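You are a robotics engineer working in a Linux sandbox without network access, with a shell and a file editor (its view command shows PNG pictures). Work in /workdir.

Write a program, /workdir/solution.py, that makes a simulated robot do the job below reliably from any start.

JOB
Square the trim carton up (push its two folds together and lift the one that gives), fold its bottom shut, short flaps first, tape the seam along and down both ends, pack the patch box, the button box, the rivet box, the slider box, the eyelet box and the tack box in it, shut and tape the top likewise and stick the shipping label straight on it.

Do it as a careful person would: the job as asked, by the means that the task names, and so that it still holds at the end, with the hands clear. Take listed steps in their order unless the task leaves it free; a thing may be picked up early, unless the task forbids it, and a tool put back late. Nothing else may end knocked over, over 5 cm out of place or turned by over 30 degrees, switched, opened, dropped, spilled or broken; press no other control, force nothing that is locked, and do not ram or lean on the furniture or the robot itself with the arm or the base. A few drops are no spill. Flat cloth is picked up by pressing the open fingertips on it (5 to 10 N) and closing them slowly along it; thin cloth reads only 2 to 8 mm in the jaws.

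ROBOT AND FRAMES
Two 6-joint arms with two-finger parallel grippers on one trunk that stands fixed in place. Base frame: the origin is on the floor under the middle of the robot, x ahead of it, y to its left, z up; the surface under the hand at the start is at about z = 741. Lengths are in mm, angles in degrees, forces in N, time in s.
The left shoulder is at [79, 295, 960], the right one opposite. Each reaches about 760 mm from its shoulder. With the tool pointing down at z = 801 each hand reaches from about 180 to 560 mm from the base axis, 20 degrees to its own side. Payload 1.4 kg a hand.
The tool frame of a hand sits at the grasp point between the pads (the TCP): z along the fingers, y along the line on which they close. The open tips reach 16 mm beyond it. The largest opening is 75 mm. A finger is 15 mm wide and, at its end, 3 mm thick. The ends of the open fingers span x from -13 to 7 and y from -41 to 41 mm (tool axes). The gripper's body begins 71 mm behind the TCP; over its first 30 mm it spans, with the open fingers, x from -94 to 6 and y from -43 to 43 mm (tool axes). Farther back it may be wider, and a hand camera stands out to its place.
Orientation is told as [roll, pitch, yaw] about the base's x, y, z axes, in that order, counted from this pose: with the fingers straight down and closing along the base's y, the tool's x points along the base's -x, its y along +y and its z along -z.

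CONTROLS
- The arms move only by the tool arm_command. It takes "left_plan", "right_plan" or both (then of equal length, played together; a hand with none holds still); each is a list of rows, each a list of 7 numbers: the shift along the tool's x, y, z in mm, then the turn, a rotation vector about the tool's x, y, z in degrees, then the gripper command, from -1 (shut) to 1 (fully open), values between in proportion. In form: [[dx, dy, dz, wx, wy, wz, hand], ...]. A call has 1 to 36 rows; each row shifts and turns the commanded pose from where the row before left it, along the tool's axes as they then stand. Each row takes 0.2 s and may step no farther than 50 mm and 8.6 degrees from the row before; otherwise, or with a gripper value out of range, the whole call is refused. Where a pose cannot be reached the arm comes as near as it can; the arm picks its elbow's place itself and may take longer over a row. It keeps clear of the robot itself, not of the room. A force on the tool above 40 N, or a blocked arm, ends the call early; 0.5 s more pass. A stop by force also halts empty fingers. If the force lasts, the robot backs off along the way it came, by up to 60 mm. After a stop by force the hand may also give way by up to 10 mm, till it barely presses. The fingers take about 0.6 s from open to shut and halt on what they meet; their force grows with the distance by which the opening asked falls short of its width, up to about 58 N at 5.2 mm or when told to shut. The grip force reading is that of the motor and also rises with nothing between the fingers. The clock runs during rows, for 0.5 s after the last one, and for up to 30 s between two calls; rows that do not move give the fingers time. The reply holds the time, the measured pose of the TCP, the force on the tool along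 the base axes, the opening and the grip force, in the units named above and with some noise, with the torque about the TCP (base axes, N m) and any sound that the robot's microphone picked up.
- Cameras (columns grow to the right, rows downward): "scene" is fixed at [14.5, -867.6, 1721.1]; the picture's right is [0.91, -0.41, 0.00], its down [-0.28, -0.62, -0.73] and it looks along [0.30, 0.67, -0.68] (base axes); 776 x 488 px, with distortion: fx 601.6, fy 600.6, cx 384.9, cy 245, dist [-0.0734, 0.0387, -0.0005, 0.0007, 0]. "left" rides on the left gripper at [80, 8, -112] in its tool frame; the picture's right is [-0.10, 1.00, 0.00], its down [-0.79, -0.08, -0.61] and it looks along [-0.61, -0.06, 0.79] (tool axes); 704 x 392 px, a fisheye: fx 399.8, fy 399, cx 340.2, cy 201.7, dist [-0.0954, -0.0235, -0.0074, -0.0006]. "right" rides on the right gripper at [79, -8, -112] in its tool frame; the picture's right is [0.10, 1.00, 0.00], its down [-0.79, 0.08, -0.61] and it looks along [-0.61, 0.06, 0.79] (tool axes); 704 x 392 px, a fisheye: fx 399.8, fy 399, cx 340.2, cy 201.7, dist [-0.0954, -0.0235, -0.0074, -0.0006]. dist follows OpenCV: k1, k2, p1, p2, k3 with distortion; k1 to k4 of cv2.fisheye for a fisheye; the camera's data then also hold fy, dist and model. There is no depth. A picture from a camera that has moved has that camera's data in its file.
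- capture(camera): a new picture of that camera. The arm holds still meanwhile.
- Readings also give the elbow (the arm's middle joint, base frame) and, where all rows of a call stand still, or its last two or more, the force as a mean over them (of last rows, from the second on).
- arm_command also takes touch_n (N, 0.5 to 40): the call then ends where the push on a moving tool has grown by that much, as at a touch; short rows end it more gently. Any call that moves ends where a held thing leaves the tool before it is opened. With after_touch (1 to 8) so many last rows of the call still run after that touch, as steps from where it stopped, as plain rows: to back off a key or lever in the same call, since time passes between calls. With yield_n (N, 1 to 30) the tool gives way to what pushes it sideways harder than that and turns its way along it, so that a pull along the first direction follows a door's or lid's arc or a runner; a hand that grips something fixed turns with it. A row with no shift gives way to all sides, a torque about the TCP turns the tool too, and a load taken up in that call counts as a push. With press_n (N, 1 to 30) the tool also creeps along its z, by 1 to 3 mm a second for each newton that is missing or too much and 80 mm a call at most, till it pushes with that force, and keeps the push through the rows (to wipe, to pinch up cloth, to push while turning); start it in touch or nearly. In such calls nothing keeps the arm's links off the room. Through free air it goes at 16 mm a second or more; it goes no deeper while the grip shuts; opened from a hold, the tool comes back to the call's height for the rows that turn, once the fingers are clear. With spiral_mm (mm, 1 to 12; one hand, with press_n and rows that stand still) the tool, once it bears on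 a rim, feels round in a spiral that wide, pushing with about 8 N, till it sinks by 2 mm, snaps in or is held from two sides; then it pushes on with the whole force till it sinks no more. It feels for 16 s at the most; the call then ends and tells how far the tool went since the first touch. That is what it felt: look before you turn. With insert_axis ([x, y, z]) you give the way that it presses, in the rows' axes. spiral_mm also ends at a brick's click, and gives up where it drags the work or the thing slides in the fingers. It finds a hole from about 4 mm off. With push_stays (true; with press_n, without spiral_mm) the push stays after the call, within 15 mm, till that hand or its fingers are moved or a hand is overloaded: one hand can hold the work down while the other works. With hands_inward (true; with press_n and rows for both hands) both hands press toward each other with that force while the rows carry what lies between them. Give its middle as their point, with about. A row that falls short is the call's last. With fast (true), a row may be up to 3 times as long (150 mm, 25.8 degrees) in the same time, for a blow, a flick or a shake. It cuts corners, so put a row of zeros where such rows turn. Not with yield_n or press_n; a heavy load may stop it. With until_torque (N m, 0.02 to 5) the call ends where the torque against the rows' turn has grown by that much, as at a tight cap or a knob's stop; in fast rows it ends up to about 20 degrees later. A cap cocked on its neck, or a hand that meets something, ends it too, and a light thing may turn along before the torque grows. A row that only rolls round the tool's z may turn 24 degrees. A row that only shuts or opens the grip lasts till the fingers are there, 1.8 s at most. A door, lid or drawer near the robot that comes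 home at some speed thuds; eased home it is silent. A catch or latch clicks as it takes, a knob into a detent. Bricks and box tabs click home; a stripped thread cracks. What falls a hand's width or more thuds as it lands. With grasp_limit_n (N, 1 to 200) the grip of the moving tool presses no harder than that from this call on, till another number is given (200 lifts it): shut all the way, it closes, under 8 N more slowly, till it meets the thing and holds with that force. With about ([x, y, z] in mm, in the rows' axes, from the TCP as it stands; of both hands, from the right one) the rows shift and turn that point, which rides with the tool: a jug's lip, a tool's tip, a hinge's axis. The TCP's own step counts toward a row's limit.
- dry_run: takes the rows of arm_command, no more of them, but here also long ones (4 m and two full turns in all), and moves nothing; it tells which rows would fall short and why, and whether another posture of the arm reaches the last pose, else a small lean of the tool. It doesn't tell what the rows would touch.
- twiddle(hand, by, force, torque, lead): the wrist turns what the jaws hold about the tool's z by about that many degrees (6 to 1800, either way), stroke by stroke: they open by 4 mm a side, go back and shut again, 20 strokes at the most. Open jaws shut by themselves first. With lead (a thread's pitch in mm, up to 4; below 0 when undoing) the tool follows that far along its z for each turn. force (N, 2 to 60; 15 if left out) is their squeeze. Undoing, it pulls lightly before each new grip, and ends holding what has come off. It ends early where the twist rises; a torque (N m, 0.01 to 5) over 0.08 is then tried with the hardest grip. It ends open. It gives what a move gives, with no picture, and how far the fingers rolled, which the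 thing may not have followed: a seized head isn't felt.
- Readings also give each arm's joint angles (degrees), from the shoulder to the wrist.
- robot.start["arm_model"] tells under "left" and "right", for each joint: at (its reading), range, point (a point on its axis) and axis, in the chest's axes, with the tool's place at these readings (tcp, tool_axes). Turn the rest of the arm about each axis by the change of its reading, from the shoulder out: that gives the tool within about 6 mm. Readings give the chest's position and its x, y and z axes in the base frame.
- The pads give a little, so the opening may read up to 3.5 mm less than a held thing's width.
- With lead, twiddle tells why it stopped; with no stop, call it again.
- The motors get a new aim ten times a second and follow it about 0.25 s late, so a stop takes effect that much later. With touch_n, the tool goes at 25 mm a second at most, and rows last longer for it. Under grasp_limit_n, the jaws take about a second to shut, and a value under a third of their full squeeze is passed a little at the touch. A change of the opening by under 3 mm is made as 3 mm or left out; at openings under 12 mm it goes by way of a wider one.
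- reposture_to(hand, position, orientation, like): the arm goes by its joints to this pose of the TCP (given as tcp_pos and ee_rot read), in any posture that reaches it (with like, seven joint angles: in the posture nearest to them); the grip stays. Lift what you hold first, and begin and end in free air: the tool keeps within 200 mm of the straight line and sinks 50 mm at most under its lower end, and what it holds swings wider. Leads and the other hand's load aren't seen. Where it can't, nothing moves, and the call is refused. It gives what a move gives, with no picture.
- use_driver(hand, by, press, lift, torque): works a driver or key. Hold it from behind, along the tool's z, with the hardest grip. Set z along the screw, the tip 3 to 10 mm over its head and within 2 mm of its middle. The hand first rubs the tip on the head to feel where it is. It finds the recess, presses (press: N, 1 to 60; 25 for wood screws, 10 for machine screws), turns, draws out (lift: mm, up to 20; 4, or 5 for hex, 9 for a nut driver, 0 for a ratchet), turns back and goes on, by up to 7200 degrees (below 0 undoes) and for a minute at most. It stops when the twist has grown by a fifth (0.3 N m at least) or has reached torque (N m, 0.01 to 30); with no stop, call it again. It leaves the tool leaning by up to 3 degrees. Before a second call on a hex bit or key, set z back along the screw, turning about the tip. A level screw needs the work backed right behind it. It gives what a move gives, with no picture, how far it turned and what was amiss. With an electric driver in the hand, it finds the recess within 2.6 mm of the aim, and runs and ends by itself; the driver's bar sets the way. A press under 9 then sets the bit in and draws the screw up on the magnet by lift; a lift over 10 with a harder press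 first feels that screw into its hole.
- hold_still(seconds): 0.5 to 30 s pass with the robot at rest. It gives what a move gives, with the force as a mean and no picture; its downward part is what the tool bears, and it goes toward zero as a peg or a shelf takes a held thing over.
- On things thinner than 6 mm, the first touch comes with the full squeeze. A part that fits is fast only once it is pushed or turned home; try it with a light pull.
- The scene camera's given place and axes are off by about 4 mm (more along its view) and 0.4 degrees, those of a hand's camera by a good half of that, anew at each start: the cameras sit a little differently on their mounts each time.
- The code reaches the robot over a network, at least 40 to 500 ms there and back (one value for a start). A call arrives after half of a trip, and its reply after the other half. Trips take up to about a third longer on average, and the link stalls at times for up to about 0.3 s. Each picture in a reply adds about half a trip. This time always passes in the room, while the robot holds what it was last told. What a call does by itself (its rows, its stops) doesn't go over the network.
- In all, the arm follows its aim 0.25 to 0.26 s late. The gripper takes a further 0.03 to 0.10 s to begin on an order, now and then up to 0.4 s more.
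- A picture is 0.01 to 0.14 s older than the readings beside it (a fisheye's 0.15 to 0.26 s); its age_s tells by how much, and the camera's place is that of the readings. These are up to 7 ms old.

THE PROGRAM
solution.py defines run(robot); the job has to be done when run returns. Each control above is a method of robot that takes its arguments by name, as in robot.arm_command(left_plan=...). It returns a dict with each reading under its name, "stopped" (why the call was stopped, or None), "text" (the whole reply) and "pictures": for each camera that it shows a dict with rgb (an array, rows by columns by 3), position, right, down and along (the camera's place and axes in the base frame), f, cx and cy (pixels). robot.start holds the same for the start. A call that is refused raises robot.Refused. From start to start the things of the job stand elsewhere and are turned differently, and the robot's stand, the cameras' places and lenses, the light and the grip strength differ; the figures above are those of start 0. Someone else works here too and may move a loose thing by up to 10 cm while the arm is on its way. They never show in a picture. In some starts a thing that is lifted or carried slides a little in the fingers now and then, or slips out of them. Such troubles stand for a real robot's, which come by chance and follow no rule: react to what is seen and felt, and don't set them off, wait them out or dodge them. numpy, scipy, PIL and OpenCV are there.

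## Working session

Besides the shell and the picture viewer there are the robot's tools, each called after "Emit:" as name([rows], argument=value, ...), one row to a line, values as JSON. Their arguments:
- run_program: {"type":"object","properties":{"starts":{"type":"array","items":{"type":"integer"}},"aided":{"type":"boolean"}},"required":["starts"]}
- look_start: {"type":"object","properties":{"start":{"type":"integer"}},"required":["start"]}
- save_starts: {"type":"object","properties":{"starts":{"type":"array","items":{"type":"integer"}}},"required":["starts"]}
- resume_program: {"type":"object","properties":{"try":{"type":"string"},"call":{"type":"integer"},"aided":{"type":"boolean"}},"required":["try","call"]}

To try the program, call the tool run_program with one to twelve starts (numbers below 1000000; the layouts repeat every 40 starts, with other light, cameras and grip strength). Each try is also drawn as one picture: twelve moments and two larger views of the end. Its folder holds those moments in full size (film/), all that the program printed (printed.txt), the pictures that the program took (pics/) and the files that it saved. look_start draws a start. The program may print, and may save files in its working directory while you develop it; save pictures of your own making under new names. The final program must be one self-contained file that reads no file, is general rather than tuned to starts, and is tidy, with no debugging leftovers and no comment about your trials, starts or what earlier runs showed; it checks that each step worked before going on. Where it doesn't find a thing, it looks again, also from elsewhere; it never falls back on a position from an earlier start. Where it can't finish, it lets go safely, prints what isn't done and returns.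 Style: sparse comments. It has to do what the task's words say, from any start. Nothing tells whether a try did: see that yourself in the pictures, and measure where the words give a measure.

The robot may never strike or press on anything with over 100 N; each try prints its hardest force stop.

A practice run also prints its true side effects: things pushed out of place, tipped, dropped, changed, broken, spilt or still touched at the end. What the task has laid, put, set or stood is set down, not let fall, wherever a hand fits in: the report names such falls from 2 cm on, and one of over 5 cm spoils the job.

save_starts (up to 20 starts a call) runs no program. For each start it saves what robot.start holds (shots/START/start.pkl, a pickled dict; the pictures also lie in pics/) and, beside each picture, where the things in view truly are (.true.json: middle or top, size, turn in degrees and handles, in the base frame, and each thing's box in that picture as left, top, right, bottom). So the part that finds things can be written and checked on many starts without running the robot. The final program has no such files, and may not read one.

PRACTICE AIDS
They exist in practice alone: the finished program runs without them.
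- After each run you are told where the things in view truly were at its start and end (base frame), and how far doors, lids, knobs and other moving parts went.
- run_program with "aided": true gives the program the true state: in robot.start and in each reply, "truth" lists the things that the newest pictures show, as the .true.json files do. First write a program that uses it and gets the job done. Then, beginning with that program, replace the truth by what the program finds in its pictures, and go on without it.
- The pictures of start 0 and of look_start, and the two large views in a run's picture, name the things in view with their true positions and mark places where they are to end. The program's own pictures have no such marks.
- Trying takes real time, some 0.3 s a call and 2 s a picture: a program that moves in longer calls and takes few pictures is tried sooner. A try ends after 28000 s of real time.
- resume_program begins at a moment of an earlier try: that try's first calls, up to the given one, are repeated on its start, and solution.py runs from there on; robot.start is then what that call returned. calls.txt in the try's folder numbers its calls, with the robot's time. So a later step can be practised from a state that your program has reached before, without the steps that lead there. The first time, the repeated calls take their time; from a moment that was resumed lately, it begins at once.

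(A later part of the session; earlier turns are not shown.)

View /workdir/tmp/m.png

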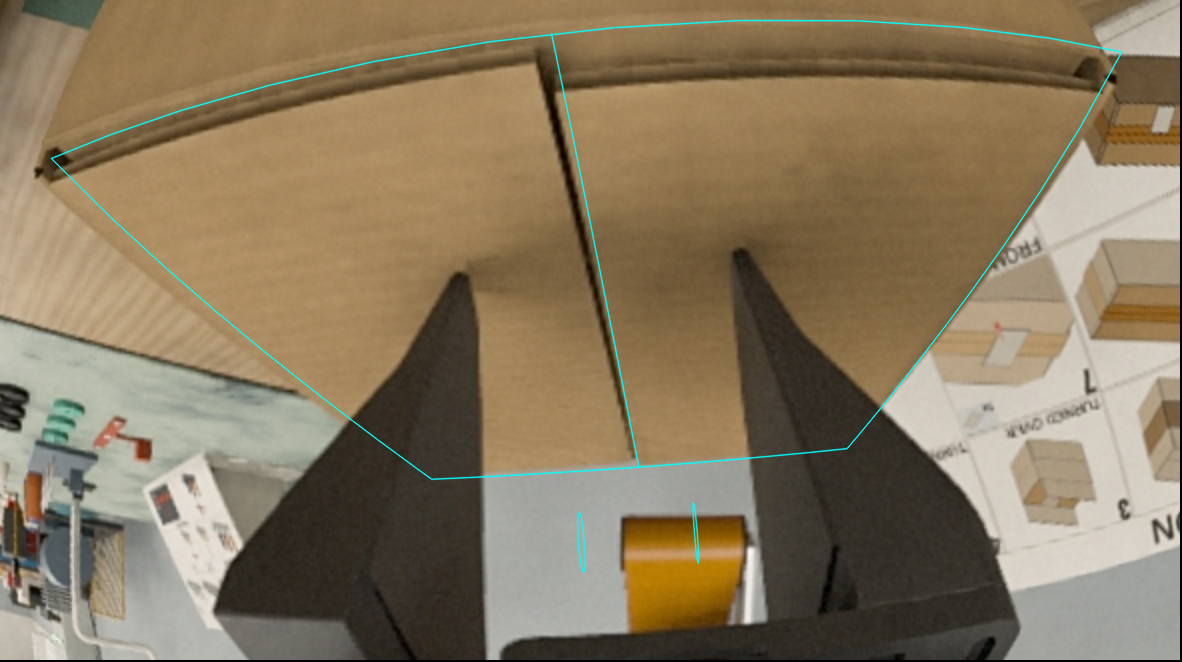

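```bash
cd /workdir && cp -r src old/src_101 && python3 - <<'E'
import sys; sys.path.insert(0,'tmp')
from ed import *
sub('src/d_see.py','''def gun_about(views, spot):''','''def fit_roller(view, guess, across):
    """Where the middle of the hanging gun's roller is, by the tape that runs round it; or None."""
    aside, up = np.meshgrid(np.arange(-70, 71), np.arange(-42, 36))
    hue, rich, _ = hsv(view.sample(guess + across * aside[..., None] + EZ * up[..., None], blur(view.rgb, 0.7)) * view.gain)
    tape = np.float32(np.clip((rich - 0.6) / 0.2, 0, 1) * (np.abs(hue - 34) < 9))
    _, match, _, (i, j) = cv2.minMaxLoc(cv2.matchTemplate(tape, np.pad(np.ones((22, 49), np.float32), ((6, 0), (6, 6))), cv2.TM_CCOEFF_NORMED))
    note("   support %d" % (100 * match))
    return guess + across * (i - 40) + EZ * (j - 25) if match > 0.55 else None


def gun_about(views, spot):''')
sub('src/g_tape.py','''    def run_tape(self, plan):
        """Up the far end, along the seam and down the near end, where tilting the gun back cuts the tape; tells whether it ran in one piece."""
        arms = self.arms
        arms.travel(right=plan.gun(-140, 35, -3), speed=0.7, still=2)
        note("over the seam", self, roller=plan.roller, cams=SIDES)
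''','''    def see_roller(self, plan):
        """The gun may sag and slide in the fingers: takes over where the other hand's camera sees its roller."""
        arms = self.arms
        arms.travel(right=plan.gun(-140, 35, -3), speed=0.7, still=4)
        view, (p, R) = arms.picture("left"), arms.pose("right")
        seen = fit_roller(view, p + R @ plan.roller, self.carton.across)
        note("roller %s" % (seen is not None and I((seen - p - R @ plan.roller) @ self.carton.R)), keep=("roller", [view], self.carton, self.gun_held, (p, R)))
        if seen is not None:
            roller = (seen - p) @ R
            G = turn(EY, math.degrees(np.cross(unit(plan.roller), unit(roller))[1])) @ plan.held[1]
            plan.roller, plan.held = roller, (roller - G @ ROLLER, G)
            self.gun_held = plan.held

    def run_tape(self, plan):
        """Up the far end, along the seam and down the near end, where tilting the gun back cuts the tape; tells whether it ran in one piece."""
        arms = self.arms
        note("over the seam", self, roller=plan.roller, cams=SIDES)
''')
sub('src/g_tape.py','''            self.hold_flaps(plan)
''','''            self.hold_flaps(plan)
            self.see_roller(plan)
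''')
sub('stubs.py','def fit_gun(view, guess): return guess\n','def fit_gun(view, guess): return guess\ndef fit_roller(view, guess, across): return guess - across * 12\n')
E
python3 - <<'E'
exec(open('/workdir/tmp/lib.py').read())
def note(t,**k): print(t)
k,vs,(what,C,held,(p,R))=load(glob.glob('/workdir/runs/103_start102/see_*held.pkl')[0])
r=held[0]+held[1]@ROLLER; s=fit_roller(vs[1],p+R@r,C.across); print((s-p-R@r)@C.R)
roller=(s-p)@R; G=turn(EY, math.degrees(np.cross(unit(r), unit(roller))[1])) @ held[1]; o=roller-G@ROLLER
print(held[0],o,(p+R@(o+G@V(-65,0,0))-C.top())@C.R,(R@G).T@C.R*100)
E
W=200 ./lg.sh 101 109 "== 18" ; W=170 ./lg.sh 101 92 "== 0" "== 1 " | head -70
```

```text
   support 76
[  0. -18.   5.]
[34.9  0.   6.3] [29.5  0.5  7.8] [-191.9    1.9  265.9] [[  7.3  -7.2 -99.5]
 [-99.7   0.8  -7.4]
 [  1.3  99.7  -7.1]]
== 18 put the tape gun back: call 793, t=1459 (real 20)
#793 clamp [30. 24.] ((-1, 45), (-1, -35))
#796 carry | l 484,30,821 F -6,-6,1 | r 361,-110,813 F 6,7,2
#797 carry | l 502,34,816 F -7,-6,-2 | r 353,-76,811 F 9,8,-2
#801 watch C 424,-22,794 yaw 35 up 0,0,100 sh 93 fl 90,94,90,98|90,102,90,103 e 0,1,1 -0.3 sh 1 fl 0,1,0,2 sup 33,0,68
#801 clamp [23. 21.] ((-1, 0), (-1, 30))
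#804 carry | l 394,114,820 F 2,-8,2 | r 453,-137,820 F -2,8,1
#805 carry | l 456,125,808 F -2,-10,-1 | r 397,-125,806 F 5,12,-4
#809 watch C 416,-1,794 yaw -16 up 0,0,100 sh 95 fl 90,94,90,98|90,102,90,103 e -2,-3,1 0.2 sh 3 fl 0,1,0,2 sup 31,0,84
#812 label (-10, 25) 644,-555,812 -140 e -1,0,-3 1.3 tilt 0 sup 39,99,37
#812 TROUBLE a pose is out of reach lay_label:2288>take_label:2255>reach:419
#817 watch C 418,1,794 yaw -16 up 0,0,100 sh 94 fl 90,94,90,98|90,102,90,103 e 0,-1,1 0.2 sh 2 fl 0,1,0,2 sup 30,0,84
#820 label (-20, 25) 643,-555,812 -139 e 0,0,-3 2.2 tilt 0 sup 41,98,33
#836 label 373,-12,846 -106 e 26,3,-6 0.8 tilt 23 sup 31,89,95
#845 label NONE sup 16,-100,93
#845 TROUBLE the label is not on the carton lay_label:2300
#851 watch C 383,-89,794 yaw -10 up 0,0,100 sh 93 fl 90,94,90,98|90,102,90,103 e -1,-2,1 -0.3 sh 1 fl 0,1,0,2 sup 16,-8,77 16,-8,183 31,-7,168
#851 clamp [49. 48.] ((-1, 15), (-1, 0))
#854 carry | l 425,78,820 F -2,-8,2 | r 368,-170,819 F 2,7,3
#855 carry | l 457,125,808 F -2,-10,-2 | r 386,-122,804 F 3,10,-1
#859 watch C 413,2,794 yaw -17 up 0,0,100 sh 93 fl 90,94,90,98|90,102,90,103 e -2,0,1 -0.3 sh 1 fl 0,1,0,2 sup 28,-5,85
#861 label 376,18,846 -108 e 2,0,0 0.7 tilt 0 sup 28,99,100
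== 19 lay the label on: call 861, t=1602 (real 185)
#863 label 376,19,846 -111 e 1,0,0 -1.5 tilt 0 sup 32,94,100
#876 label 376,18,846 -108 e 2,0,0 0.6 tilt 0 sup 41,100,100
#879 watch C 414,2,794 yaw -17 up 0,0,100 sh 93 fl 90,94,90,98|90,102,90,103 e -1,0,1 0.1 sh 1 fl 0,1,0,2 sup 30,-6,83
== 20 press the label down: call 879, t=1653 (real 46)
#880 WARN drift left [ 0.4 -0.7  1.5 -1.   0.4  0.4]
== 0 look the table over: call 30, t=44 (real 212)
#30 shift rivet box left (0, 1, 0, 0, np.float64(0.0)) from [349.8 202.5] to [410. 400.]
#33 rivet box 349,204,752 76 h30 e 0,-1,-3 1.0 tilt 0 sup 20,68,53
#33 slider box 403,287,756 2 h30 e 2,0,1 0.5 tilt 0 sup 33,80,51
#33 button box 434,197,758 159 h34 e 0,2,1 -1.0 tilt 0 sup 29,84,42 29,84,42
#36 rivet box 349,203,752 76 h30 e -1,-1,-3 1.0 tilt 0 sup 24,70,49
#39 grasped rivet box (0, 1, 0, 0, np.float64(0.0)) w 59.5
#45 rivet box 410,399,751 90 h30 e -2,-2,-4 0.1 tilt 0 sup 19,67,55
#45 shift slider box left (1, 1, 0, 0, np.float64(0.0)) from [402.9 286.9] to [430. 300.]
#47 slider box 402,285,749 1 h30 e 1,-2,-6 -1.0 tilt 0 sup 28,92,50
#47 rivet box 410,398,756 89 h30 e -3,-2,1 -0.6 tilt 0 sup 21,63,66
#47 button box 434,197,758 159 h34 e 0,2,1 -1.0 tilt 0 sup 33,82,40 33,82,40
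#51 slider box 403,286,749 2 h30 e 2,-2,-6 -0.2 tilt 0 sup 30,91,51
#54 grasped slider box (1, 1, 0, 0, np.float64(0.0)) w 41.3
#60 slider box 431,300,749 90 h30 e 1,-1,-6 0.1 tilt 0 sup 28,87,50
#60 shift button box left (1, -1, 0, 0, np.float64(0.0)) from [433.5 197.3] to [510. 380.]
#62 button box 437,196,750 161 h34 e -4,2,-7 0.5 tilt 0 sup 26,87,49
#62 slider box 431,300,756 90 h30 e 1,-1,1 0.1 tilt 0 sup 24,85,42 24,85,42
#65 button box 437,197,751 160 h34 e -3,1,-6 0.4 tilt 0 sup 31,85,50
#68 grasped button box (1, -1, 0, 0, np.float64(0.0)) w 44.4
#74 button box 509,378,751 90 h34 e -6,1,-6 0.2 tilt 0 sup 26,87,49
#74 shift patch box left (1, 1, 15, -15, np.float64(0.0)) from [544.3 221.3] to [310. 420.]
#76 patch box 539,216,754 72 h36 e -7,4,-4 -1.3 tilt 0 sup 28,56,53
#76 slider box 424,292,756 90 h30 e -7,6,1 0.0 tilt 0 sup 26,38,64
#80 patch box 540,218,753 73 h36 e -5,3,-5 -0.4 tilt 0 sup 31,66,57
#83 grasped patch box (1, 1, 15, -15, np.float64(0.0)) w 51.7
#89 patch box 306,420,754 -24 h36 e 3,-1,-4 -0.0 tilt 0 sup 33,63,51
#89 shift slider box left (1, 1, 0, 0, np.float64(0.0)) from [424.2 292.5] to [390. 300.]
#91 slider box 431,300,749 89 h30 e 1,-1,-6 -0.7 tilt 0 sup 30,92,50
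#91 rivet box 409,396,756 89 h30 e -5,-1,1 -0.6 tilt 0 sup 26,46,52
#94 slider box 430,299,751 90 h30 e 0,0,-4 0.1 tilt 0 sup 28,89,51
#97 grasped slider box (1, 1, 0, 0, np.float64(0.0)) w 41.5
#103 slider box 391,300,750 75 h30 e 0,-1,-5 0.0 tilt 0 sup 29,91,51
#103 shift eyelet box left (0, 1, 42, -15, np.float64(8.0)) from [612.7 -12.7] to [290. 320.]
#105 eyelet box 622,-15,747 99 h28 e -5,-6,-8 -0.3 tilt 1 sup 28,53,67
#105 tack box 630,63,755 41 h28 e 3,-4,0 0.3 tilt 1 sup 21,61,67
#109 eyelet box NONE sup 23,11,61 23,11,61
#109 TROUBLE the eyelet box is not where it was make_room:2176>clear_work_area:2170>shift_one:2152>pick:2012>grasp:1993>see_box:1976
#114 watch C 470,-170,747 yaw 7 up 0,-100,0 sh 2 e 1,-2,-1 0.2 sh 0 fl 0,0,0,0 sup 36,0,77
#129 search eyelet box
#129 eyelet box found 610,-10,755 97 h28 e 1,5,0 -2.1 tilt 1 sup 25,44,109
#129 shift eyelet box right (0, 1, 35, 0, np.float64(0.0)) from [609.5 -10.5] to [410. 200.]
#132 eyelet box 616,-13,752 99 h28 e -2,-1,-3 -0.3 tilt 1 sup 33,61,57
#136 eyelet box NONE sup 22,15,53 22,15,53
#136 TROUBLE the eyelet box is not where it was make_room:2176>clear_work_area:2170>shift_one:2152>pick:2012>grasp:1993>see_box:1976
#141 watch C 470,-170,747 yaw 7 up 0,-100,0 sh 2 e 1,-2,-1 0.2 sh 0 fl 0,0,0,0 sup 36,0,77
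#156 search eyelet box
#156 eyelet box found 610,-11,755 96 h28 e 1,5,0 -3.0 tilt 1 sup 23,49,54
#156 shift eyelet box left (0, 1, 42, -15, np.float64(0.0)) from [610.  -10.8] to [290. 320.]
#158 eyelet box 622,-13,747 100 h28 e -3,-7,-8 0.6 tilt 1 sup 28,55,68
#158 tack box 630,66,755 41 h28 e 4,-3,0 0.3 tilt 1 sup 21,61,68
#158 TROUBLE the eyelet box lies otherwise than planned for make_room:2176>clear_work_area:2170>shift_one:2152>pick:2012>grasp:2000
#163 watch C 470,-170,747 yaw 7 up 0,-100,0 sh 2 e 1,-1,-1 0.3 sh 0 fl 0,0,0,0 sup 35,0,76
#163 shift eyelet box right (0, 1, 35, 0, np.float64(0.0)) from [622.2 -12.7] to [410. 200.]
#166 eyelet box 618,-14,751 98 h28 e -3,-2,-4 -0.8 tilt 1 sup 32,66,57
#166 tack box 630,66,755 41 h28 e 4,-3,0 0.3 tilt 1 sup 21,76,37 21,76,37
#170 eyelet box 627,-9,750 99 h28 e 0,-13,-5 -0.1 tilt 1 sup 23,23,52
#170 TROUBLE the eyelet box lies otherwise than planned for make_room:2176>clear_work_area:2170>shift_one:2152>pick:2012>grasp:2000
#175 watch C 470,-171,747 yaw 7 up 0,-100,0 sh 2 e 1,-3,-1 0.1 sh 0 fl 0,0,0,0 sup 36,0,77
#175 shift eyelet box right (0, 1, 35, 0, np.float64(0.0)) from [627.4  -9. ] to [410. 200.]
#178 eyelet box 617,-14,752 99 h28 e -3,-2,-3 -0.1 tilt 1 sup 33,64,57
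#178 tack box 630,66,755 41 h28 e 4,-3,0 0.3 tilt 1 sup 23,72,36 23,72,36
#182 eyelet box 629,-10,750 99 h28 e -1,-14,-5 -0.1 tilt 1 sup 25,29,52
#182 TROUBLE the eyelet box lies otherwise than planned for make_room:2176>clear_work_area:2170>shift_one:2152>pick:2012>grasp:2000
#187 watch C 471,-171,747 yaw 7 up 0,-100,0 sh 2 e 2,-2,-1 0.2 sh 0 fl 0,0,0,0 sup 36,0,78
#187 shift eyelet box right (0, 1, 35, 30, np.float64(0.0)) from [628.7  -9.6] to [410. 200.]
#190 eyelet box 617,-14,752 98 h28 e -4,-2,-3 -1.0 tilt 1 sup 24,77,68
#194 eyelet box 624,-8,750 100 h28 e 2,-9,-5 0.6 tilt 1 sup 27,64,62
#197 grasped eyelet box (0, 1, 35, 30, np.float64(0.0)) w 66.3
#199 WARN drift right [-0.1 -0.8  2.1 -1.3 -0.4 -0. ]
```

```bash
cd /workdir && sed -n '/^def box_shape/,/^def find_box/p' src/d_see.py; grep -n "^def on_table" -A5 src/*.py | cut -d- -f3-; cat > tmp/vb.py <<'E'
exec(open('/workdir/tmp/lib.py').read())
ims=[]
for n in sys.argv[1:]:
    k,vs,(nm,guess)=load(path(n,'box')); v=vs[0]; b=fit_box(v,nm,guess); t=v.truth.get(nm)
    im=(255*np.clip(v.rgb*v.gain/255.,0,1)**.7).astype(np.uint8)
    def dr(b,col):
        top=(b[0]+EZ*b[2][2],b[1],b[2]); draw(v,im,edges_of(top),col)
    if b: dr(b,(0,255,255))
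    dr(guess,(255,0,255))
    cv2.putText(im,n,(170,16),0,0.5,(255,255,0),1); ims.append(im[:330,160:540])
save('/workdir/tmp/m.png',ims,3)
E
python3 tmp/vb.py 101:92:105 101:92:132 101:92:166 101:92:109 101:92:136 101:92:170
```

```text
def box_shape(name, place, R, spacing=5):
    """R's last column points out of the label; the long sides bear print."""
    half = BOXES[name] / 2
    centre = V(*place[:2], TABLE + np.abs(R[2]) @ half)
    sheets, label = faces(block(centre, half, R)), block(centre + R[:, 2] * half[2], half * V(0.88, 0.8, 0), R)
    shape = Shape(centre, R, spacing, sheets)
    for k, sheet in enumerate(sheets):
        shape.outline(sheet, 0.6)
        if k != 4:
            shape.fill(sheet, BOX_PAINT[name], 0.3 if k in (2, 3) else 0.6)
    shape.outline(label)
    shape.fill(label, "white", 0.3)
    shape.outline(block(label[0], half * V(0.94, 0.9, 0), R), 0.3, BOX_PAINT[name])
    return shape


def box_of(name, shape):
    """The block, with its longer level side first, that a fitted box fills."""
    up = np.abs(shape.R[2]).argmax()
    order = [i for i in range(3) if i != up] + [up]
    return block(shape.centre, BOXES[name][order] / 2, rz(heading(shape.R[:, order[0]])))


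def box_about(name, tipped, views, spot):
    tilts = (np.eye(3), turn(EX, 180), turn(EX, 90), turn(EX, -90), turn(EY, 90), turn(EY, -90))[:6 if tipped else 1]
    shapes = [shape.moved(0, yaw) for shape in [box_shape(name, spot, R, 8) for R in tilts] for yaw in range(0, 180, 15)]
    shape = locate(shapes, views, square(28, 4), (0,))
    return box_shape(name, shape.centre, shape.R)


def fit_box(view, name, guess, share=0.25):
    """The box near a guess, however it lies; or None."""
    shape = close_up([box_shape(name, guess[0], rz(yaw) @ guess[1]) for yaw in (-15, 0, 15)], view, 20, (-5, 0, 5))
    if shape.support([view])[1] < 0.7:
        shape = close_up([shape, box_about(name, True, [view], guess[0])], view, 5, (-2, 0, 2))
    centre, R, half = box_of(name, shape)
    if sure(shape, [view], 0.1, 0.08 if is_tipped((centre, R, half)) else 0.2, share) or sure(shape, [view], 0.03, 0.6, share):
        return centre, R if R[:, 0] @ guess[1][:, 0] > 0 else R @ rz(180), half
    return None


def find_box(views, name, table, others, boxes, tipped):
src/b_shapes.py:80:def on_table(box):
    return box_at(box, box[0][:2], heading(box[1][:, 0]))


def is_tipped(box):
    return box[2][2] > box[2].min()
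```

View /workdir/tmp/m.png

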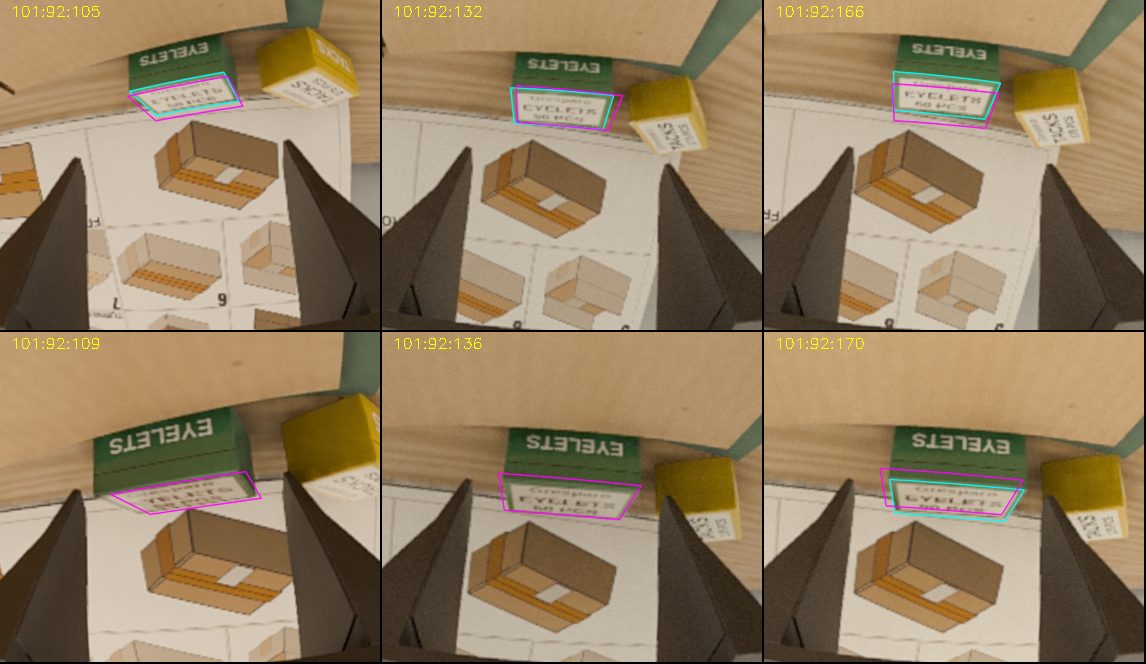

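```bash
cd /workdir && export OMP_NUM_THREADS=1; cat > tmp/b5.py <<'E'
exec(open('/workdir/tmp/lib.py').read())
mode=sys.argv[1]
if mode!='old':
    PAINTS['white']=((-99,399),(-1,float(sys.argv[3])),(float(sys.argv[2]),2))
fs=sorted(glob.glob('/workdir/runs/101_*/see_*_box.pkl')+glob.glob('/workdir/runs/096_*/see_*_box.pkl'))
S=[]
def note(t,**k): S.append(t.split()[-1])
out={}
for f in fs:
    k,vs,(nm,guess)=load(f); v=vs[0]; t=v.truth.get(nm)
    if not t or norm(V(*t['centre'])[:2]-guess[0][:2])>22: continue
    S.clear(); b=fit_box(v,nm,guess)
    out[name(f)]=(None if b is None else norm((b[0]-V(*t['centre']))[:2]), [int(x) for x in S[0].split(',')])
pickle.dump(out,open('/workdir/tmp/b5_%s.pkl'%mode,'wb'))
e=[x[0] for x in out.values() if x[0] is not None]; p=[x[1][1] for x in out.values()]
print(mode,len(out),'none',[n for n,x in out.items() if x[0] is None],'err',np.percentile(e,[50,90,99,100]),'paint',np.percentile(p,[0,1,5,20,50]))
E
(timeout 570 python3 tmp/b5.py old & timeout 570 python3 tmp/b5.py new 0.36 0.33; wait)
```

```text
new 563 none [] err [ 2.1  3.9  8.  13.8] paint [23.  36.9 59.  84.4 95. ]
old 563 none ['096:21:169', '096:21:195', '096:21:221', '096:21:247', '101:92:109', '101:92:136'] err [ 2.1  3.7  7.6 13.8] paint [10.  23.  55.1 79.  89. ]
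```

```bash
cd /workdir && cat tmp/n1.py | head -12; cd tmp; python3 n1.py 101_start109 834 844 right; python3 n1.py 101_start109 838 844 left; cd ..; sed -n '/^def label_grip/,/^class\|^def f/p' src/e_grips.py
```

```text
from st import *
run=sys.argv[1]
for n in range(int(sys.argv[2]),int(sys.argv[3])+1):
    job=jobat(run,n); a=job.arms; s=sys.argv[4]; b=job.boxes[job.handled] if job.handled in job.boxes else None
    p,R=a.cmd[s]; P,r=a.spheres(s,a.q(s)); k=(P[:30,2]-r[:30]).argmin()
    print(n,'tip',I(a.point(s,TIP)),'cmd',I(p+R@TIP),'F',np.round(a.force(s,TIP),1),'q',I(a.q(s)),'z',I(R[:,2]*100),'y',I(R[:,1]*100), b and I(b[0]))
834 tip 369,8,852 cmd 361,-3,828 F [ 0.6  0.6 -3.4] q 33,19,142,-37,75,67 z 51,61,-61 y 21,60,77 None
835 tip 369,7,852 cmd 361,-3,828 F [ 0.8  1.1 -3.7] q 33,19,142,-37,75,67 z 51,61,-61 y 21,60,77 None
836 tip 369,7,852 cmd 361,-3,828 F [ 0.8  1.1 -3.7] q 33,19,142,-37,75,67 z 51,61,-61 y 21,60,77 None
837 tip 369,7,851 cmd 361,-3,828 F [ 0.8  1.1 -3.5] q 33,18,142,-36,75,67 z 51,61,-61 y 21,60,77 None
838 tip 368,6,849 cmd 361,-3,828 F [ 0.6  0.9 -3.1] q 33,19,142,-36,76,67 z 51,61,-61 y 21,60,77 None
839 tip 368,6,848 cmd 361,-3,828 F [ 0.3  0.5 -2.8] q 33,19,142,-36,76,68 z 51,61,-61 y 21,60,77 None
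840 tip 369,7,851 cmd 371,6,853 F [ 0.  -0.4  0.2] q 33,19,142,-37,75,68 z 54,65,-54 y 15,55,82 None
841 tip 356,-15,851 cmd 363,-24,856 F [-2.9 -7.8  5.5] q 30,16,147,-37,71,64 z 54,65,-54 y 15,55,82 None
842 tip 340,-59,873 cmd 355,-53,906 F [-4.9 -8.2 11.6] q 25,1,148,-17,70,60 z 54,65,-54 y 15,55,82 None
843 tip 340,-59,873 cmd 355,-53,906 F [-4.9 -8.2 11.6] q 25,1,148,-17,70,60 z 54,65,-54 y 15,55,82 None
844 tip 340,-59,874 cmd 355,-53,906 F [-4.8 -8.1 11.6] q 25,1,148,-17,70,60 z 54,65,-54 y 15,55,82 None
838 tip 377,-7,869 cmd 367,-15,858 F [-0.4 -3.2 -5.5] q 37,29,93,42,58,-64 z -17,-54,-82 y 96,-28,-2 None
839 tip 376,-4,856 cmd 362,7,828 F [ 0.2 -2.3 -9.7] q 37,31,94,41,58,-63 z -19,-48,-86 y 96,-26,-7 None
840 tip 381,-1,854 cmd 362,7,828 F [-0.5 -2.4 -9. ] q 36,31,95,40,59,-63 z -19,-48,-86 y 96,-26,-7 None
841 tip 372,-13,854 cmd 362,7,828 F [ 0.3 -0.  -7.2] q 38,31,95,39,57,-63 z -19,-48,-86 y 96,-26,-7 None
842 tip 371,-24,872 cmd 373,-11,866 F [ 0.7  2.2 -1. ] q 38,30,93,40,55,-64 z -15,-55,-82 y 96,-27,0 None
843 tip 383,29,907 cmd 385,31,914 F [0.2 1.1 1.9] q 32,26,89,55,56,-70 z -15,-55,-82 y 96,-27,0 None
844 tip 394,51,908 cmd 391,54,914 F [-0.4  1.2  2.3] q 29,26,90,56,56,-74 z -15,-55,-82 y 96,-27,0 None
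def label_grip(label, side, pitch, off=0, up=0):
    """One finger over the label's free edge and one under it; its long side lies in the plane of the pads."""
    centre, R = label
    H = R @ turn(EY, -pitch) @ rz(side) @ axes(-EX, -EY)
    return centre + R @ V(9 + off, 0.3 * side, up) - H @ TIP, H


def nip(carton):
    """A grip on the long flap that stands up on the robot's left."""
    return carton.hinge(2)[0] + carton.seam * 40 + EZ * 62, axes(-EZ * cos(40) - carton.seam * sin(40), carton.seam)


def fingertip_on_flap(carton, i, angle, radius, lean, gap, tilt, off=0):
```

```bash
cd /workdir/tmp && cat > l5.py <<'E'
from st import *
import re
for d in sorted(sum((glob.glob('/workdir/runs/%s_start*'%r) for r in sys.argv[1].split(',')),[])):
    T=open(d+'/log.txt').read(); run=d.split('/')[-1]
    for m in re.finditer(r'#(\d+) label (\(.*?\)|-?\d+) \S+ \S+ e (\S+) .*\n#(\d+) label (.*)\n#(\d+) label (.*)',T):
        n=int(m[4]); out=[]
        for k in (n+3,n+4,n+5,n+6):
            a=jobat(run,k).arms; out.append('%s w%.0f'%(I(a.force('right',TIP)),a.width('right')))
        print(run.replace('_start',':'),m[2],m[3],'|',' | '.join(out),'|',m[7].split(' e ')[0][:22])
E
python3 l5.py 094,096,101
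```

```text
101:100 (0, 25) -1,0,-3 | 0,0,-1 w0 | 0,-1,1 w6 | -1,-3,2 w6 | 0,-2,1 w6 | 378,8,846 -101
101:101 (0, 25) -3,-2,-2 | 0,1,-3 w0 | 0,0,0 w6 | -1,-3,1 w6 | 0,-1,1 w6 | 383,13,846 -103
101:102 (0, 46) -5,2,0 | 0,0,-2 w0 | 0,0,0 w6 | -1,-2,1 w6 | 0,-1,1 w6 | 377,11,846 -101
101:109 (-20, 25) 0,0,-3 | 0,0,-3 w0 | 0,0,0 w7 | -3,-8,5 w7 | -5,-8,12 w7 | NONE sup 16,-100,93
101:82 (0, 25) -2,1,-1 | 0,0,-2 w0 | 0,-1,1 w6 | -1,-2,2 w6 | 0,-1,2 w6 | 377,8,846 -102
101:88 (0, 25) 0,0,4 | 0,1,-2 w0 | 0,0,0 w6 | -1,-2,1 w6 | 0,0,1 w6 | 379,9,846 -102
101:89 (10, 25) 1,-1,-3 | 1,0,-2 w0 | 0,-1,1 w6 | 0,-1,1 w6 | 0,-1,1 w6 | 375,10,846 -102
101:92 (0, 25) -2,3,4 | 0,1,-3 w0 | 0,-1,0 w7 | -1,-1,0 w7 | 0,-1,1 w7 | 383,16,846 -102
101:96 (0, 25) -2,1,1 | 0,0,-2 w0 | 0,0,0 w6 | 0,-1,1 w6 | 0,-1,1 w6 | 376,8,846 -102
101:99 (0, 25) 0,0,2 | 0,0,-2 w0 | 0,0,1 w6 | -1,-2,1 w6 | -1,-2,2 w6 | 378,5,846 -102
```

```bash
cd /workdir && python3 tmp/vc.py label 101:109:836 101:109:845 101:109:861 101:109:876; sed -n '/    def let_go/,/    def recover/p' src/f_job.py;  sed -n '/    def recover/,/    def [a-z_]*(self[,)]/p' src/f_job.py | head -40
```

```text
    def let_go(self):
        """Puts back what the hands hold, opens them and draws back those that are down among the things."""
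        arms = self.arms
        if self.carton:
            self.expect(self.carton)
        for s in sorted(SIDES, key=lambda s: arms.holds[s] is not None):
            if arms.holds[s] is not None:
                self.put_back(s)
            arms.release(s)
            if arms.clearance({side: arms.aim(side) for side in SIDES}, [s]) < 15 or arms.point(s, TIP)[2] < TABLE + 90:
                arms.go(rows=3, **{s: (*arms.pose(s), max(arms.grip[s], opening(arms.width(s) + 15)))})
                arms.go(step=15, **{s: arms.first_in_reach(s, back(arms.pose(s), 55), raised(arms.pose(s), 55), arms.pose(s))})

    def recover(self):
    def recover(self):
        """After a mishap: frees the hands, and looks again at the carton and at what was being handled."""
        if self.handled in BOXES and self.carton.end[2] > 0.5:
            self.lost_over_carton |= distance([V(*self.arms.pose("left")[0][:2], TABLE + 50)], [self.carton.body()]) < 10
        self.let_go()
        if "unknown" in self.arms.room:
            return
        self.watch(2 if self.loose else 1)
        if self.handled == GUN:
            self.look_for_gun()
        elif self.handled:
            self.look_for_box(self.handled)
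        self.handled = None

    # ------------------------------------------------------------ squaring and moving the carton

    def squaring_room(self, carton, *without):
```

View /workdir/tmp/m.png

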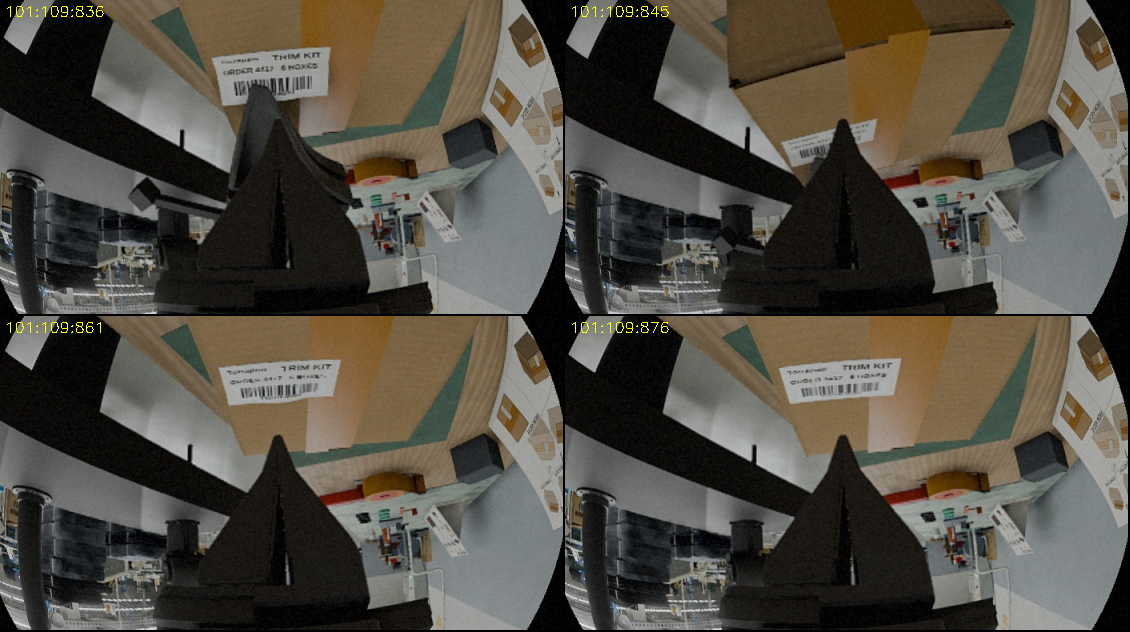

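```bash
cd /workdir && python3 - <<'E'
import sys; sys.path.insert(0,'tmp')
from ed import *
sub('src/i_label.py','''        arms.go(right=(*label_grip(spot, side, 35, -2, 6), opening(6)), rows=4)
        arms.go(right=[label_grip(spot, side, 35, off, up) for off, up in ((12, 7), (30, 10))], step=4)
''','''        for up, gap in ((6, 6), (11, 20)):
            arms.go(right=(*label_grip(spot, side, 35, -2, up), opening(gap)), rows=4)
        arms.go(right=[label_grip(spot, side, 35, off, up) for off, up in ((12, 13), (30, 16))], step=4)
''')
sub('src/d_see.py','''"white": ((-99, 399), (-1, 0.3), (0.5, 2)), "grey"''','''"white": ((-99, 399), (-1, 0.3), (0.5, 2)), "pale": ((-99, 399), (-1, 0.33), (0.36, 2)),
          "grey"''')
E
grep -n '"white"' src/*.py | cut -c1-160; sed -n '/^def find_box/,/^def label_shape/p' src/d_see.py
cat > t4.py <<'E'
def run(robot):
    job = self = mkjob(robot); arms = a = job.arms; play_ = a.play
    def play2(paths, **kw):
        play_(paths, **kw); print("#%d" % REC.n, I(a.point("right", TIP)), I(a.force("right", TIP)), a.width("right"), "|", I(a.point("left", TIP)), I(a.force("left", TIP)))
    a.play = play2
    spot, side = self.label_spot(), -20
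    finger = partial(self.fingertip, (V(373,-12,846), spot[1]), -9, 0)
    for up, gap in ((6, 6), (11, 20)):
        arms.go(right=(*label_grip(spot, side, 35, -2, up), opening(gap)), rows=4)
    arms.go(right=[label_grip(spot, side, 35, off, up) for off, up in ((12, 13), (30, 16))], step=4)
    arms.go(right=label_grip(spot, side, 35, 60, 60), left=finger(14), step=12)
    arms.go(left=back(finger(0), 75))
    self.see_label()
E
NOMOCK=1 python3 mk.py t4.py 101_start109 839
```

```text
src/d_see.py:9:          "white": ((-99, 399), (-1, 0.3), (0.5, 2)), "pale": ((-99, 399), (-1, 0.33), (0.36, 2)),
src/d_see.py:335:    shape.fill(label, "white", 0.3)
src/d_see.py:427:    shape.outline(block(sheet[0], sheet[2] - 3, R), 0.5, "white")
src/d_see.py:456:    shape.outline(block(sheet[0], half - 12, slope), 0.5, "white")
src/d_see.py:470:        wood = painted(views, "wood", spots) - painted(views, "white", spots) - 0.15
def find_box(views, name, table, others, boxes, tipped):
    """A box anywhere on the table but at the blocks of other things and boxes."""
    def possible(shape):
        return table.holds(shape.centre) and all(norm((shape.centre - box[0])[:2]) > 20 for box in boxes)

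    spots = [spot for spot in blobs(views, BOX_PAINT[name], TABLE + 16, 55, table, 16, 30) if distance([spot], others) > 8]
    shape = search(views, spots, partial(box_about, name, tipped), others, possible)
    return shape and box_of(name, shape)


def in_carton(views, name, carton):
    """Whether a box's colour shows through the mouth of the open carton."""
    mouth = carton.top() + EZ * 30 + (square(100, 2) * V(1, 0.7, 0)).reshape(101, 101, 3) @ carton.R.T
    seen = [(evidence(view, 1, (mouth - view.p) @ view.R, LAYER[BOX_PAINT[name]]) > 0.3).sum() for view in views]
    note("   %s in the carton: %s" % (name, seen))
    return max(seen) > 6


def gun_shape(origin, R, spacing=6):
    handle = block(origin + R @ V(-60, 0, 1), (65, 10.3, 12), R)
    shape = Shape(origin, R, spacing, faces(handle))
    for sheet in faces(handle):
        shape.fill(sheet, "red", 0.4)
        shape.outline(sheet, 0.7)
    hub = origin + R @ HUB
    spokes = np.array([R @ V(cos(a), sin(a), 0) for a in np.arange(0, 360, 1.3 * spacing)])
    for radius, paint, weight in ((18, "red", 0.2), (31, "red", 0.4), (35.5, None, 1), (46, "tape", 0.4), (52.5, None, 0.7)):
        shape.dots(hub + spokes * radius, paint, weight, np.cross(EZ, spokes))
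    return shape


def fit_gun(view, guess):
    shape = locate([gun_shape(guess[0], rz(yaw) @ guess[1]) for yaw in (-12, 0, 12)], [view], square(27, 3), (-4, 0, 4), 6, (2.1, 1, 0.5))
    return (shape.centre, shape.R) if sure(shape, [view], 0.18, 0.12, 0.1) else None


def fit_roller(view, guess, across):
    """Where the middle of the hanging gun's roller is, by the tape that runs round it; or None."""
    aside, up = np.meshgrid(np.arange(-70, 71), np.arange(-42, 36))
    hue, rich, _ = hsv(view.sample(guess + across * aside[..., None] + EZ * up[..., None], blur(view.rgb, 0.7)) * view.gain)
    tape = np.float32(np.clip((rich - 0.6) / 0.2, 0, 1) * (np.abs(hue - 34) < 9))
    _, match, _, (i, j) = cv2.minMaxLoc(cv2.matchTemplate(tape, np.pad(np.ones((22, 49), np.float32), ((6, 0), (6, 6))), cv2.TM_CCOEFF_NORMED))
    note("   support %d" % (100 * match))
    return guess + across * (i - 40) + EZ * (j - 25) if match > 0.55 else None


def gun_about(views, spot):
    shapes = [gun_shape(V(*spot[:2], GUN_HEIGHT) - rz(yaw) @ HUB * V(1, 1, 0), rz(yaw), 12) for yaw in range(0, 360, 8)]
    shape = locate(shapes, views, square(45, 5), (0,), 6, (4, 2.5, 1.5))
    return gun_shape(shape.centre, shape.R)


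def find_gun(views, table):
    shape = search(views, blobs(views, "tape", GUN_HEIGHT + 10, 130, table), gun_about)
    return shape and (shape.centre, shape.R)


def label_shape(centre, R, feeder, spacing=5):
resume 101_start109 839
```

Emit:
resume_program(try="101_start109", call=839, aided=true)

```text
start 109: the program ran to its end; ended at 1564 s after 7 calls; force stops 0; side effects: tc label is still touched; tc carton back top is still touched; picture: runs/104_start109/film.png
truly, at the start (base frame, mm): trim carton middle [404.0, -153.0, 743.0], turned -57.0 degrees; patch box middle [639.0, 219.0, 758.0], turned 32.0 degrees; trim carton inside top [366.0, -177.0, 829.0], turned -57.0 degrees; button box middle [277.0, 50.0, 758.0], turned 147.0 degrees; rivet box middle [398.0, 147.0, 755.0], turned -39.0 degrees; slider box middle [400.0, 60.0, 755.0], turned -149.0 degrees; eyelet box middle [616.0, 110.0, 754.0], turned 171.0 degrees; tack box middle [440.0, 312.0, 754.0], turned 123.0 degrees; shipping label middle [643.0, -555.0, 815.0], turned -51.0 degrees; trim carton left bottom flap middle [309.0, -172.0, 750.0], turned to 0.0 degrees (shut 90.0, open 0.0); trim carton left wall middle [385.0, -124.0, 750.0], turned to 2.0 degrees (shut 90.0, open 0.0); trim carton front bottom flap middle [325.0, -204.0, 743.0], turned to 0.0 degrees (shut 90.0, open 0.0); trim carton left top flap middle [460.0, -75.0, 750.0], turned to 0.0 degrees (shut 90.0, open 0.0); trim carton front top flap middle [483.0, -102.0, 743.0], turned to 0.0 degrees (shut 90.0, open 0.0); trim carton back bottom flap middle [417.0, -347.0, 753.0], turned to 0.0 degrees (shut 90.0, open 0.0); trim carton back wall middle [496.0, -296.0, 753.0], turned to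 178.0 degrees (shut 90.0, open 0.0)
truly, at the end (base frame, mm): trim carton middle [463.0, -88.0, 792.0], turned -105.0 degrees; shipping label middle [348.0, -59.0, 870.0], turned -22.0 degrees; trim carton back top flap middle [345.0, -63.0, 864.0], turned to 90.3 degrees (shut 90.0, open 0.0); trim carton back wall middle [296.0, -50.0, 821.0], turned to 92.3 degrees (shut 90.0, open 0.0); trim carton left top flap middle [409.0, 5.0, 850.0], turned to 93.1 degrees (shut 90.0, open 0.0); trim carton right top flap middle [365.0, -146.0, 848.0], turned to 96.2 degrees (shut 90.0, open 0.0); trim carton front top flap middle [430.0, -79.0, 849.0], turned to 90.3 degrees (shut 90.0, open 0.0); trim carton left wall middle [411.0, 49.0, 807.0], turned to 87.7 degrees (shut 90.0, open 0.0); trim carton back bottom flap middle [329.0, -59.0, 764.0], turned to 90.0 degrees (shut 90.0, open 0.0); trim carton right wall middle [348.0, -186.0, 807.0], turned to 87.7 degrees (shut 90.0, open 0.0); trim carton front bottom flap middle [414.0, -75.0, 749.0], turned to 90.0 degrees (shut 90.0, open 0.0); carton leaflet middle [767.0, -167.0, 873.0], turned -84.0 degrees
truly, parts that move: trim carton left bottom flap turns from 90 (shut) to 0 (open) degrees: 0 at the start, 0 to 163.8 on the way, 91.3 at the end; trim carton left wall turns from 90 (shut) to 0 (open) degrees: 2 at the start, 2 to 135 on the way, 87.7 at the end; trim carton front bottom flap turns from 90 (shut) to 0 (open) degrees: 0 at the start, -1.3 to 90.4 on the way, 90 at the end; trim carton left top flap turns from 90 (shut) to 0 (open) degrees: 0 at the start, 0 to 161.3 on the way, 93.1 at the end; trim carton front top flap turns from 90 (shut) to 0 (open) degrees: 0 at the start, 0 to 90.4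 on the way, 90.3 at the end; trim carton back bottom flap turns from 90 (shut) to 0 (open) degrees: 0 at the start, 0 to 90.5 on the way, 90 at the end; trim carton back wall turns from 90 (shut) to 0 (open) degrees: 178 at the start, 45 to 178 on the way, 92.3 at the end; trim carton back top flap turns from 90 (shut) to 0 (open) degrees: 0 at the start, -1.7 to 90.5 on the way, 90.3 at the end
```

```bash
cd /workdir && cat runs/104_start109/log.txt | cut -c1-200
```

```text
#840 369,7,850 0,-1,0 6.7 | 380,-1,854 0,-2,-9
#841 368,10,856 -1,-3,1 19.4 | 386,1,854 -1,-3,-9
#842 355,-14,856 -4,-9,6 19.8 | 373,-12,854 0,0,-7
#843 341,-61,877 -2,-4,8 19.9 | 372,-22,871 1,2,-1
#844 341,-61,877 -2,-4,8 19.9 | 383,31,906 0,1,2
#845 341,-62,877 -2,-4,7 19.9 | 393,54,909 0,1,1
#846 label NONE sup 17,-100,96
```

```bash
cd /workdir && sed -i 's/    shape.fill(label, "white", 0.3)/    shape.fill(label, "pale", 0.3)/' src/d_see.py && cat > t4.py <<'E'
def run(robot):
    job = self = mkjob(robot); arms = a = job.arms; play_ = a.play
    def play2(paths, **kw):
        play_(paths, **kw); v = a.picture("right"); dump("note", [v], "x"); t = REC.cur.get("shipping label")
        print("#%d" % REC.n, I(a.point("right", TIP)), I(a.force("right", TIP)), a.width("right"), "|", I(a.point("left", TIP)), I(a.force("left", TIP)), t and (I(t["centre"]), t["yaw"], t["tilt"], t["foot_top_z"]))
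    a.play = play2
    spot, side = self.label_spot(), -20
    dump("note", [a.picture("right")], "x")
    finger = partial(self.fingertip, (V(373,-12,846), spot[1]), -9, 0)
    for up, gap in ((6, 6), (11, 20)):
        arms.go(right=(*label_grip(spot, side, 35, -2, up), opening(gap)), rows=4)
    arms.go(right=label_grip(spot, side, 48, -2, 9), step=4)
    arms.go(right=label_grip(spot, side, 60, 0, 8), step=4)
    arms.go(right=label_grip(spot, side, 60, 8, 8), step=4)
    arms.go(right=label_grip(spot, side, 60, 16, 9), step=4)
    arms.go(right=label_grip(spot, side, 60, 30, 12), step=4)
E
NOMOCK=1 python3 mk.py t4.py 101_start109 839
```

```text
resume 101_start109 839
```

Emit:
resume_program(try="101_start109", call=839, aided=true)

```text
start 109: the program ran to its end; ended at 1565 s after 15 calls; force stops 0; side effects: tc label is still touched; picture: runs/105_start109/film.png
truly, at the start (base frame, mm): trim carton middle [404.0, -153.0, 743.0], turned -57.0 degrees; patch box middle [639.0, 219.0, 758.0], turned 32.0 degrees; trim carton inside top [366.0, -177.0, 829.0], turned -57.0 degrees; button box middle [277.0, 50.0, 758.0], turned 147.0 degrees; rivet box middle [398.0, 147.0, 755.0], turned -39.0 degrees; slider box middle [400.0, 60.0, 755.0], turned -149.0 degrees; eyelet box middle [616.0, 110.0, 754.0], turned 171.0 degrees; tack box middle [440.0, 312.0, 754.0], turned 123.0 degrees; shipping label middle [643.0, -555.0, 815.0], turned -51.0 degrees; trim carton left bottom flap middle [309.0, -172.0, 750.0], turned to 0.0 degrees (shut 90.0, open 0.0); trim carton left wall middle [385.0, -124.0, 750.0], turned to 2.0 degrees (shut 90.0, open 0.0); trim carton front bottom flap middle [325.0, -204.0, 743.0],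 turned to 0.0 degrees (shut 90.0, open 0.0); trim carton left top flap middle [460.0, -75.0, 750.0], turned to 0.0 degrees (shut 90.0, open 0.0); trim carton front top flap middle [483.0, -102.0, 743.0], turned to 0.0 degrees (shut 90.0, open 0.0); trim carton back bottom flap middle [417.0, -347.0, 753.0], turned to 0.0 degrees (shut 90.0, open 0.0); trim carton back wall middle [496.0, -296.0, 753.0], turned to 178.0 degrees (shut 90.0, open 0.0)
truly, at the end (base frame, mm): trim carton middle [502.0, -17.0, 793.0], turned -103.0 degrees; shipping label middle [375.0, 8.0, 847.0], turned -17.0 degrees; trim carton back top flap middle [374.0, 6.0, 844.0], turned to 90.3 degrees (shut 90.0, open 0.0); trim carton right top flap middle [397.0, -77.0, 835.0], turned to 96.2 degrees (shut 90.0, open 0.0); trim carton front top flap middle [460.0, -7.0, 844.0], turned to 90.3 degrees (shut 90.0, open 0.0); trim carton back wall middle [332.0, 16.0, 793.0], turned to 92.3 degrees (shut 90.0, open 0.0); trim carton left top flap middle [436.0, 76.0, 838.0], turned to 93.1 degrees (shut 90.0, open 0.0); trim carton right wall middle [389.0, -119.0, 793.0], turned to 87.7 degrees (shut 90.0, open 0.0); trim carton left wall middle [444.0, 118.0, 793.0], turned to 87.7 degrees (shut 90.0, open 0.0); carton leaflet middle [767.0, -167.0, 873.0], turned -84.0 degrees
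truly, parts that move: trim carton left bottom flap turns from 90 (shut) to 0 (open) degrees: 0 at the start, 0 to 0 on the way, 0 at the end; trim carton left wall turns from 90 (shut) to 0 (open) degrees: 2 at the start, 2 to 87.7 on the way, 87.7 at the end; trim carton front bottom flap turns from 90 (shut) to 0 (open) degrees: 0 at the start, 0 to 0 on the way, 0 at the end; trim carton left top flap turns from 90 (shut) to 0 (open) degrees: 0 at the start, 0 to 93.1 on the way, 93.1 at the end; trim carton front top flap turns from 90 (shut) to 0 (open) degrees: 0 at the start, 0 to 90.3 on the way, 90.3 at the end; trim carton back bottom flap turns from 90 (shut) to 0 (open) degrees: 0 at the start, 0 to 90 on the way, 90 at the end; trim carton back wall turns from 90 (shut) to 0 (open) degrees: 178 at the start, 92.3 to 178 on the way, 92.3 at the end; trim carton back top flap turns from 90 (shut) to 0 (open) degrees: 90.3 at the start, 90.3 to 90.3 on the way, 90.3 at the end
```

```bash
cd /workdir && cat runs/105_start109/log.txt | cut -c1-200; cat > tmp/vn.py <<'E'
exec(open('/workdir/tmp/lib.py').read())
ims=[]
for f in sorted(glob.glob('/workdir/runs/%s_*/see_*_note.pkl'%sys.argv[1])):
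    k,vs,a=load(f); im=cv2.resize(vs[0].rgb[50:230,240:450],None,fx=1.6,fy=1.6,interpolation=cv2.INTER_CUBIC).copy(); cv2.putText(im,name(f),(4,16),0,0.5,(255,255,0),1); ims.append(im)
save('/workdir/tmp/m.png',ims,4,0.7)
E
python3 tmp/vn.py 105
```

```text
#842 369,7,851 0,-1,0 6.7 | 381,-1,854 0,-2,-9 ('377,11,852', -18.0, 6, [845.0, 859.0])
#844 369,10,856 -1,-3,1 19.2 | 386,1,854 -1,-3,-9 ('377,11,852', -18.0, 5, [845.0, 859.0])
#846 370,8,855 1,0,-1 18.1 | 389,4,853 -1,-3,-9 ('377,9,854', -17.0, 4, [845.0, 863.0])
#848 369,-4,853 2,2,-4 19.0 | 394,14,855 -1,-5,-13 ('375,9,849', -17.0, 0, [845.0, 852.0])
#850 368,-3,853 1,0,-1 19.0 | 393,14,855 -1,-5,-13 ('375,9,848', -17.0, 0, [845.0, 851.0])
#852 366,-6,854 -1,-2,2 19.2 | 389,9,855 -1,-4,-12 ('375,9,847', -17.0, 0, [845.0, 848.0])
#854 362,-19,857 -1,-2,3 19.8 | 382,2,854 0,-3,-10 ('375,8,847', -17.0, 0, [845.0, 848.0])
```

View /workdir/tmp/m.png

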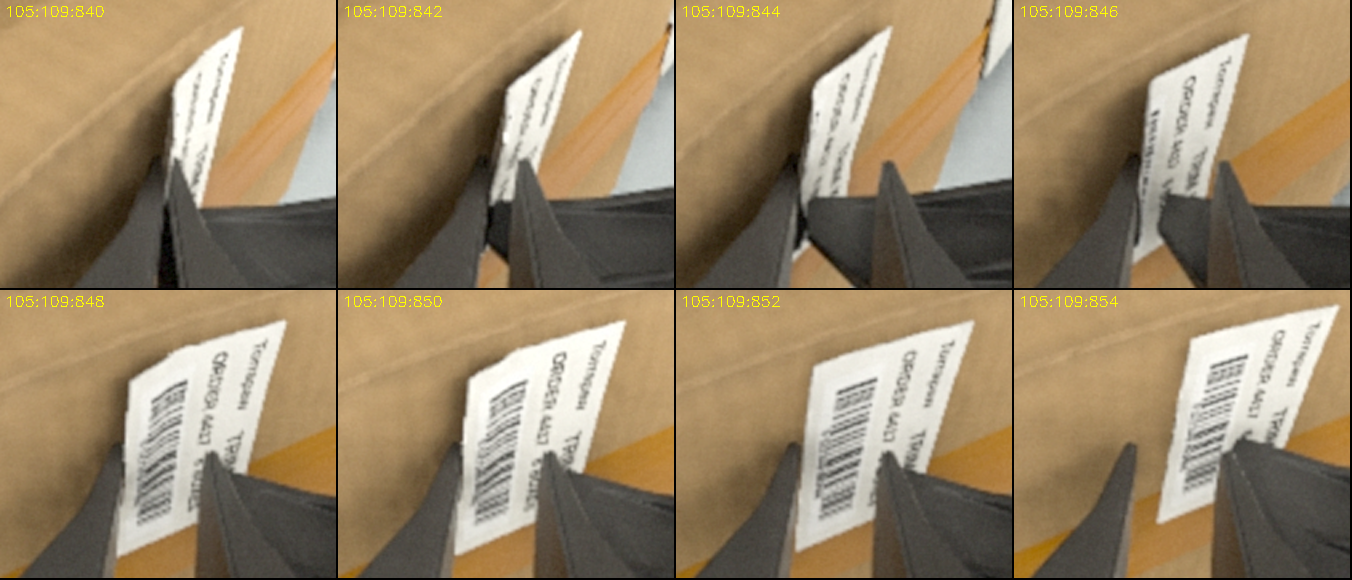

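```bash
cd /workdir && python3 - <<'E'
s=open('t4.py').read()
s=s[:s.index('    for up, gap in')]+'''    arms.go(right=(*label_grip(spot, side, 35, -2, 6), opening(6)), rows=4)
    for how in ((44, 1, 6), (53, 5, 6), (56, 12, 7), (56, 20, 8), (56, 30, 10)):
        arms.go(right=label_grip(spot, side, *how), step=4)
'''
open('t4.py','w').write(s)
E
NOMOCK=1 python3 mk.py t4.py 101_start109 839
```

```text
resume 101_start109 839
```

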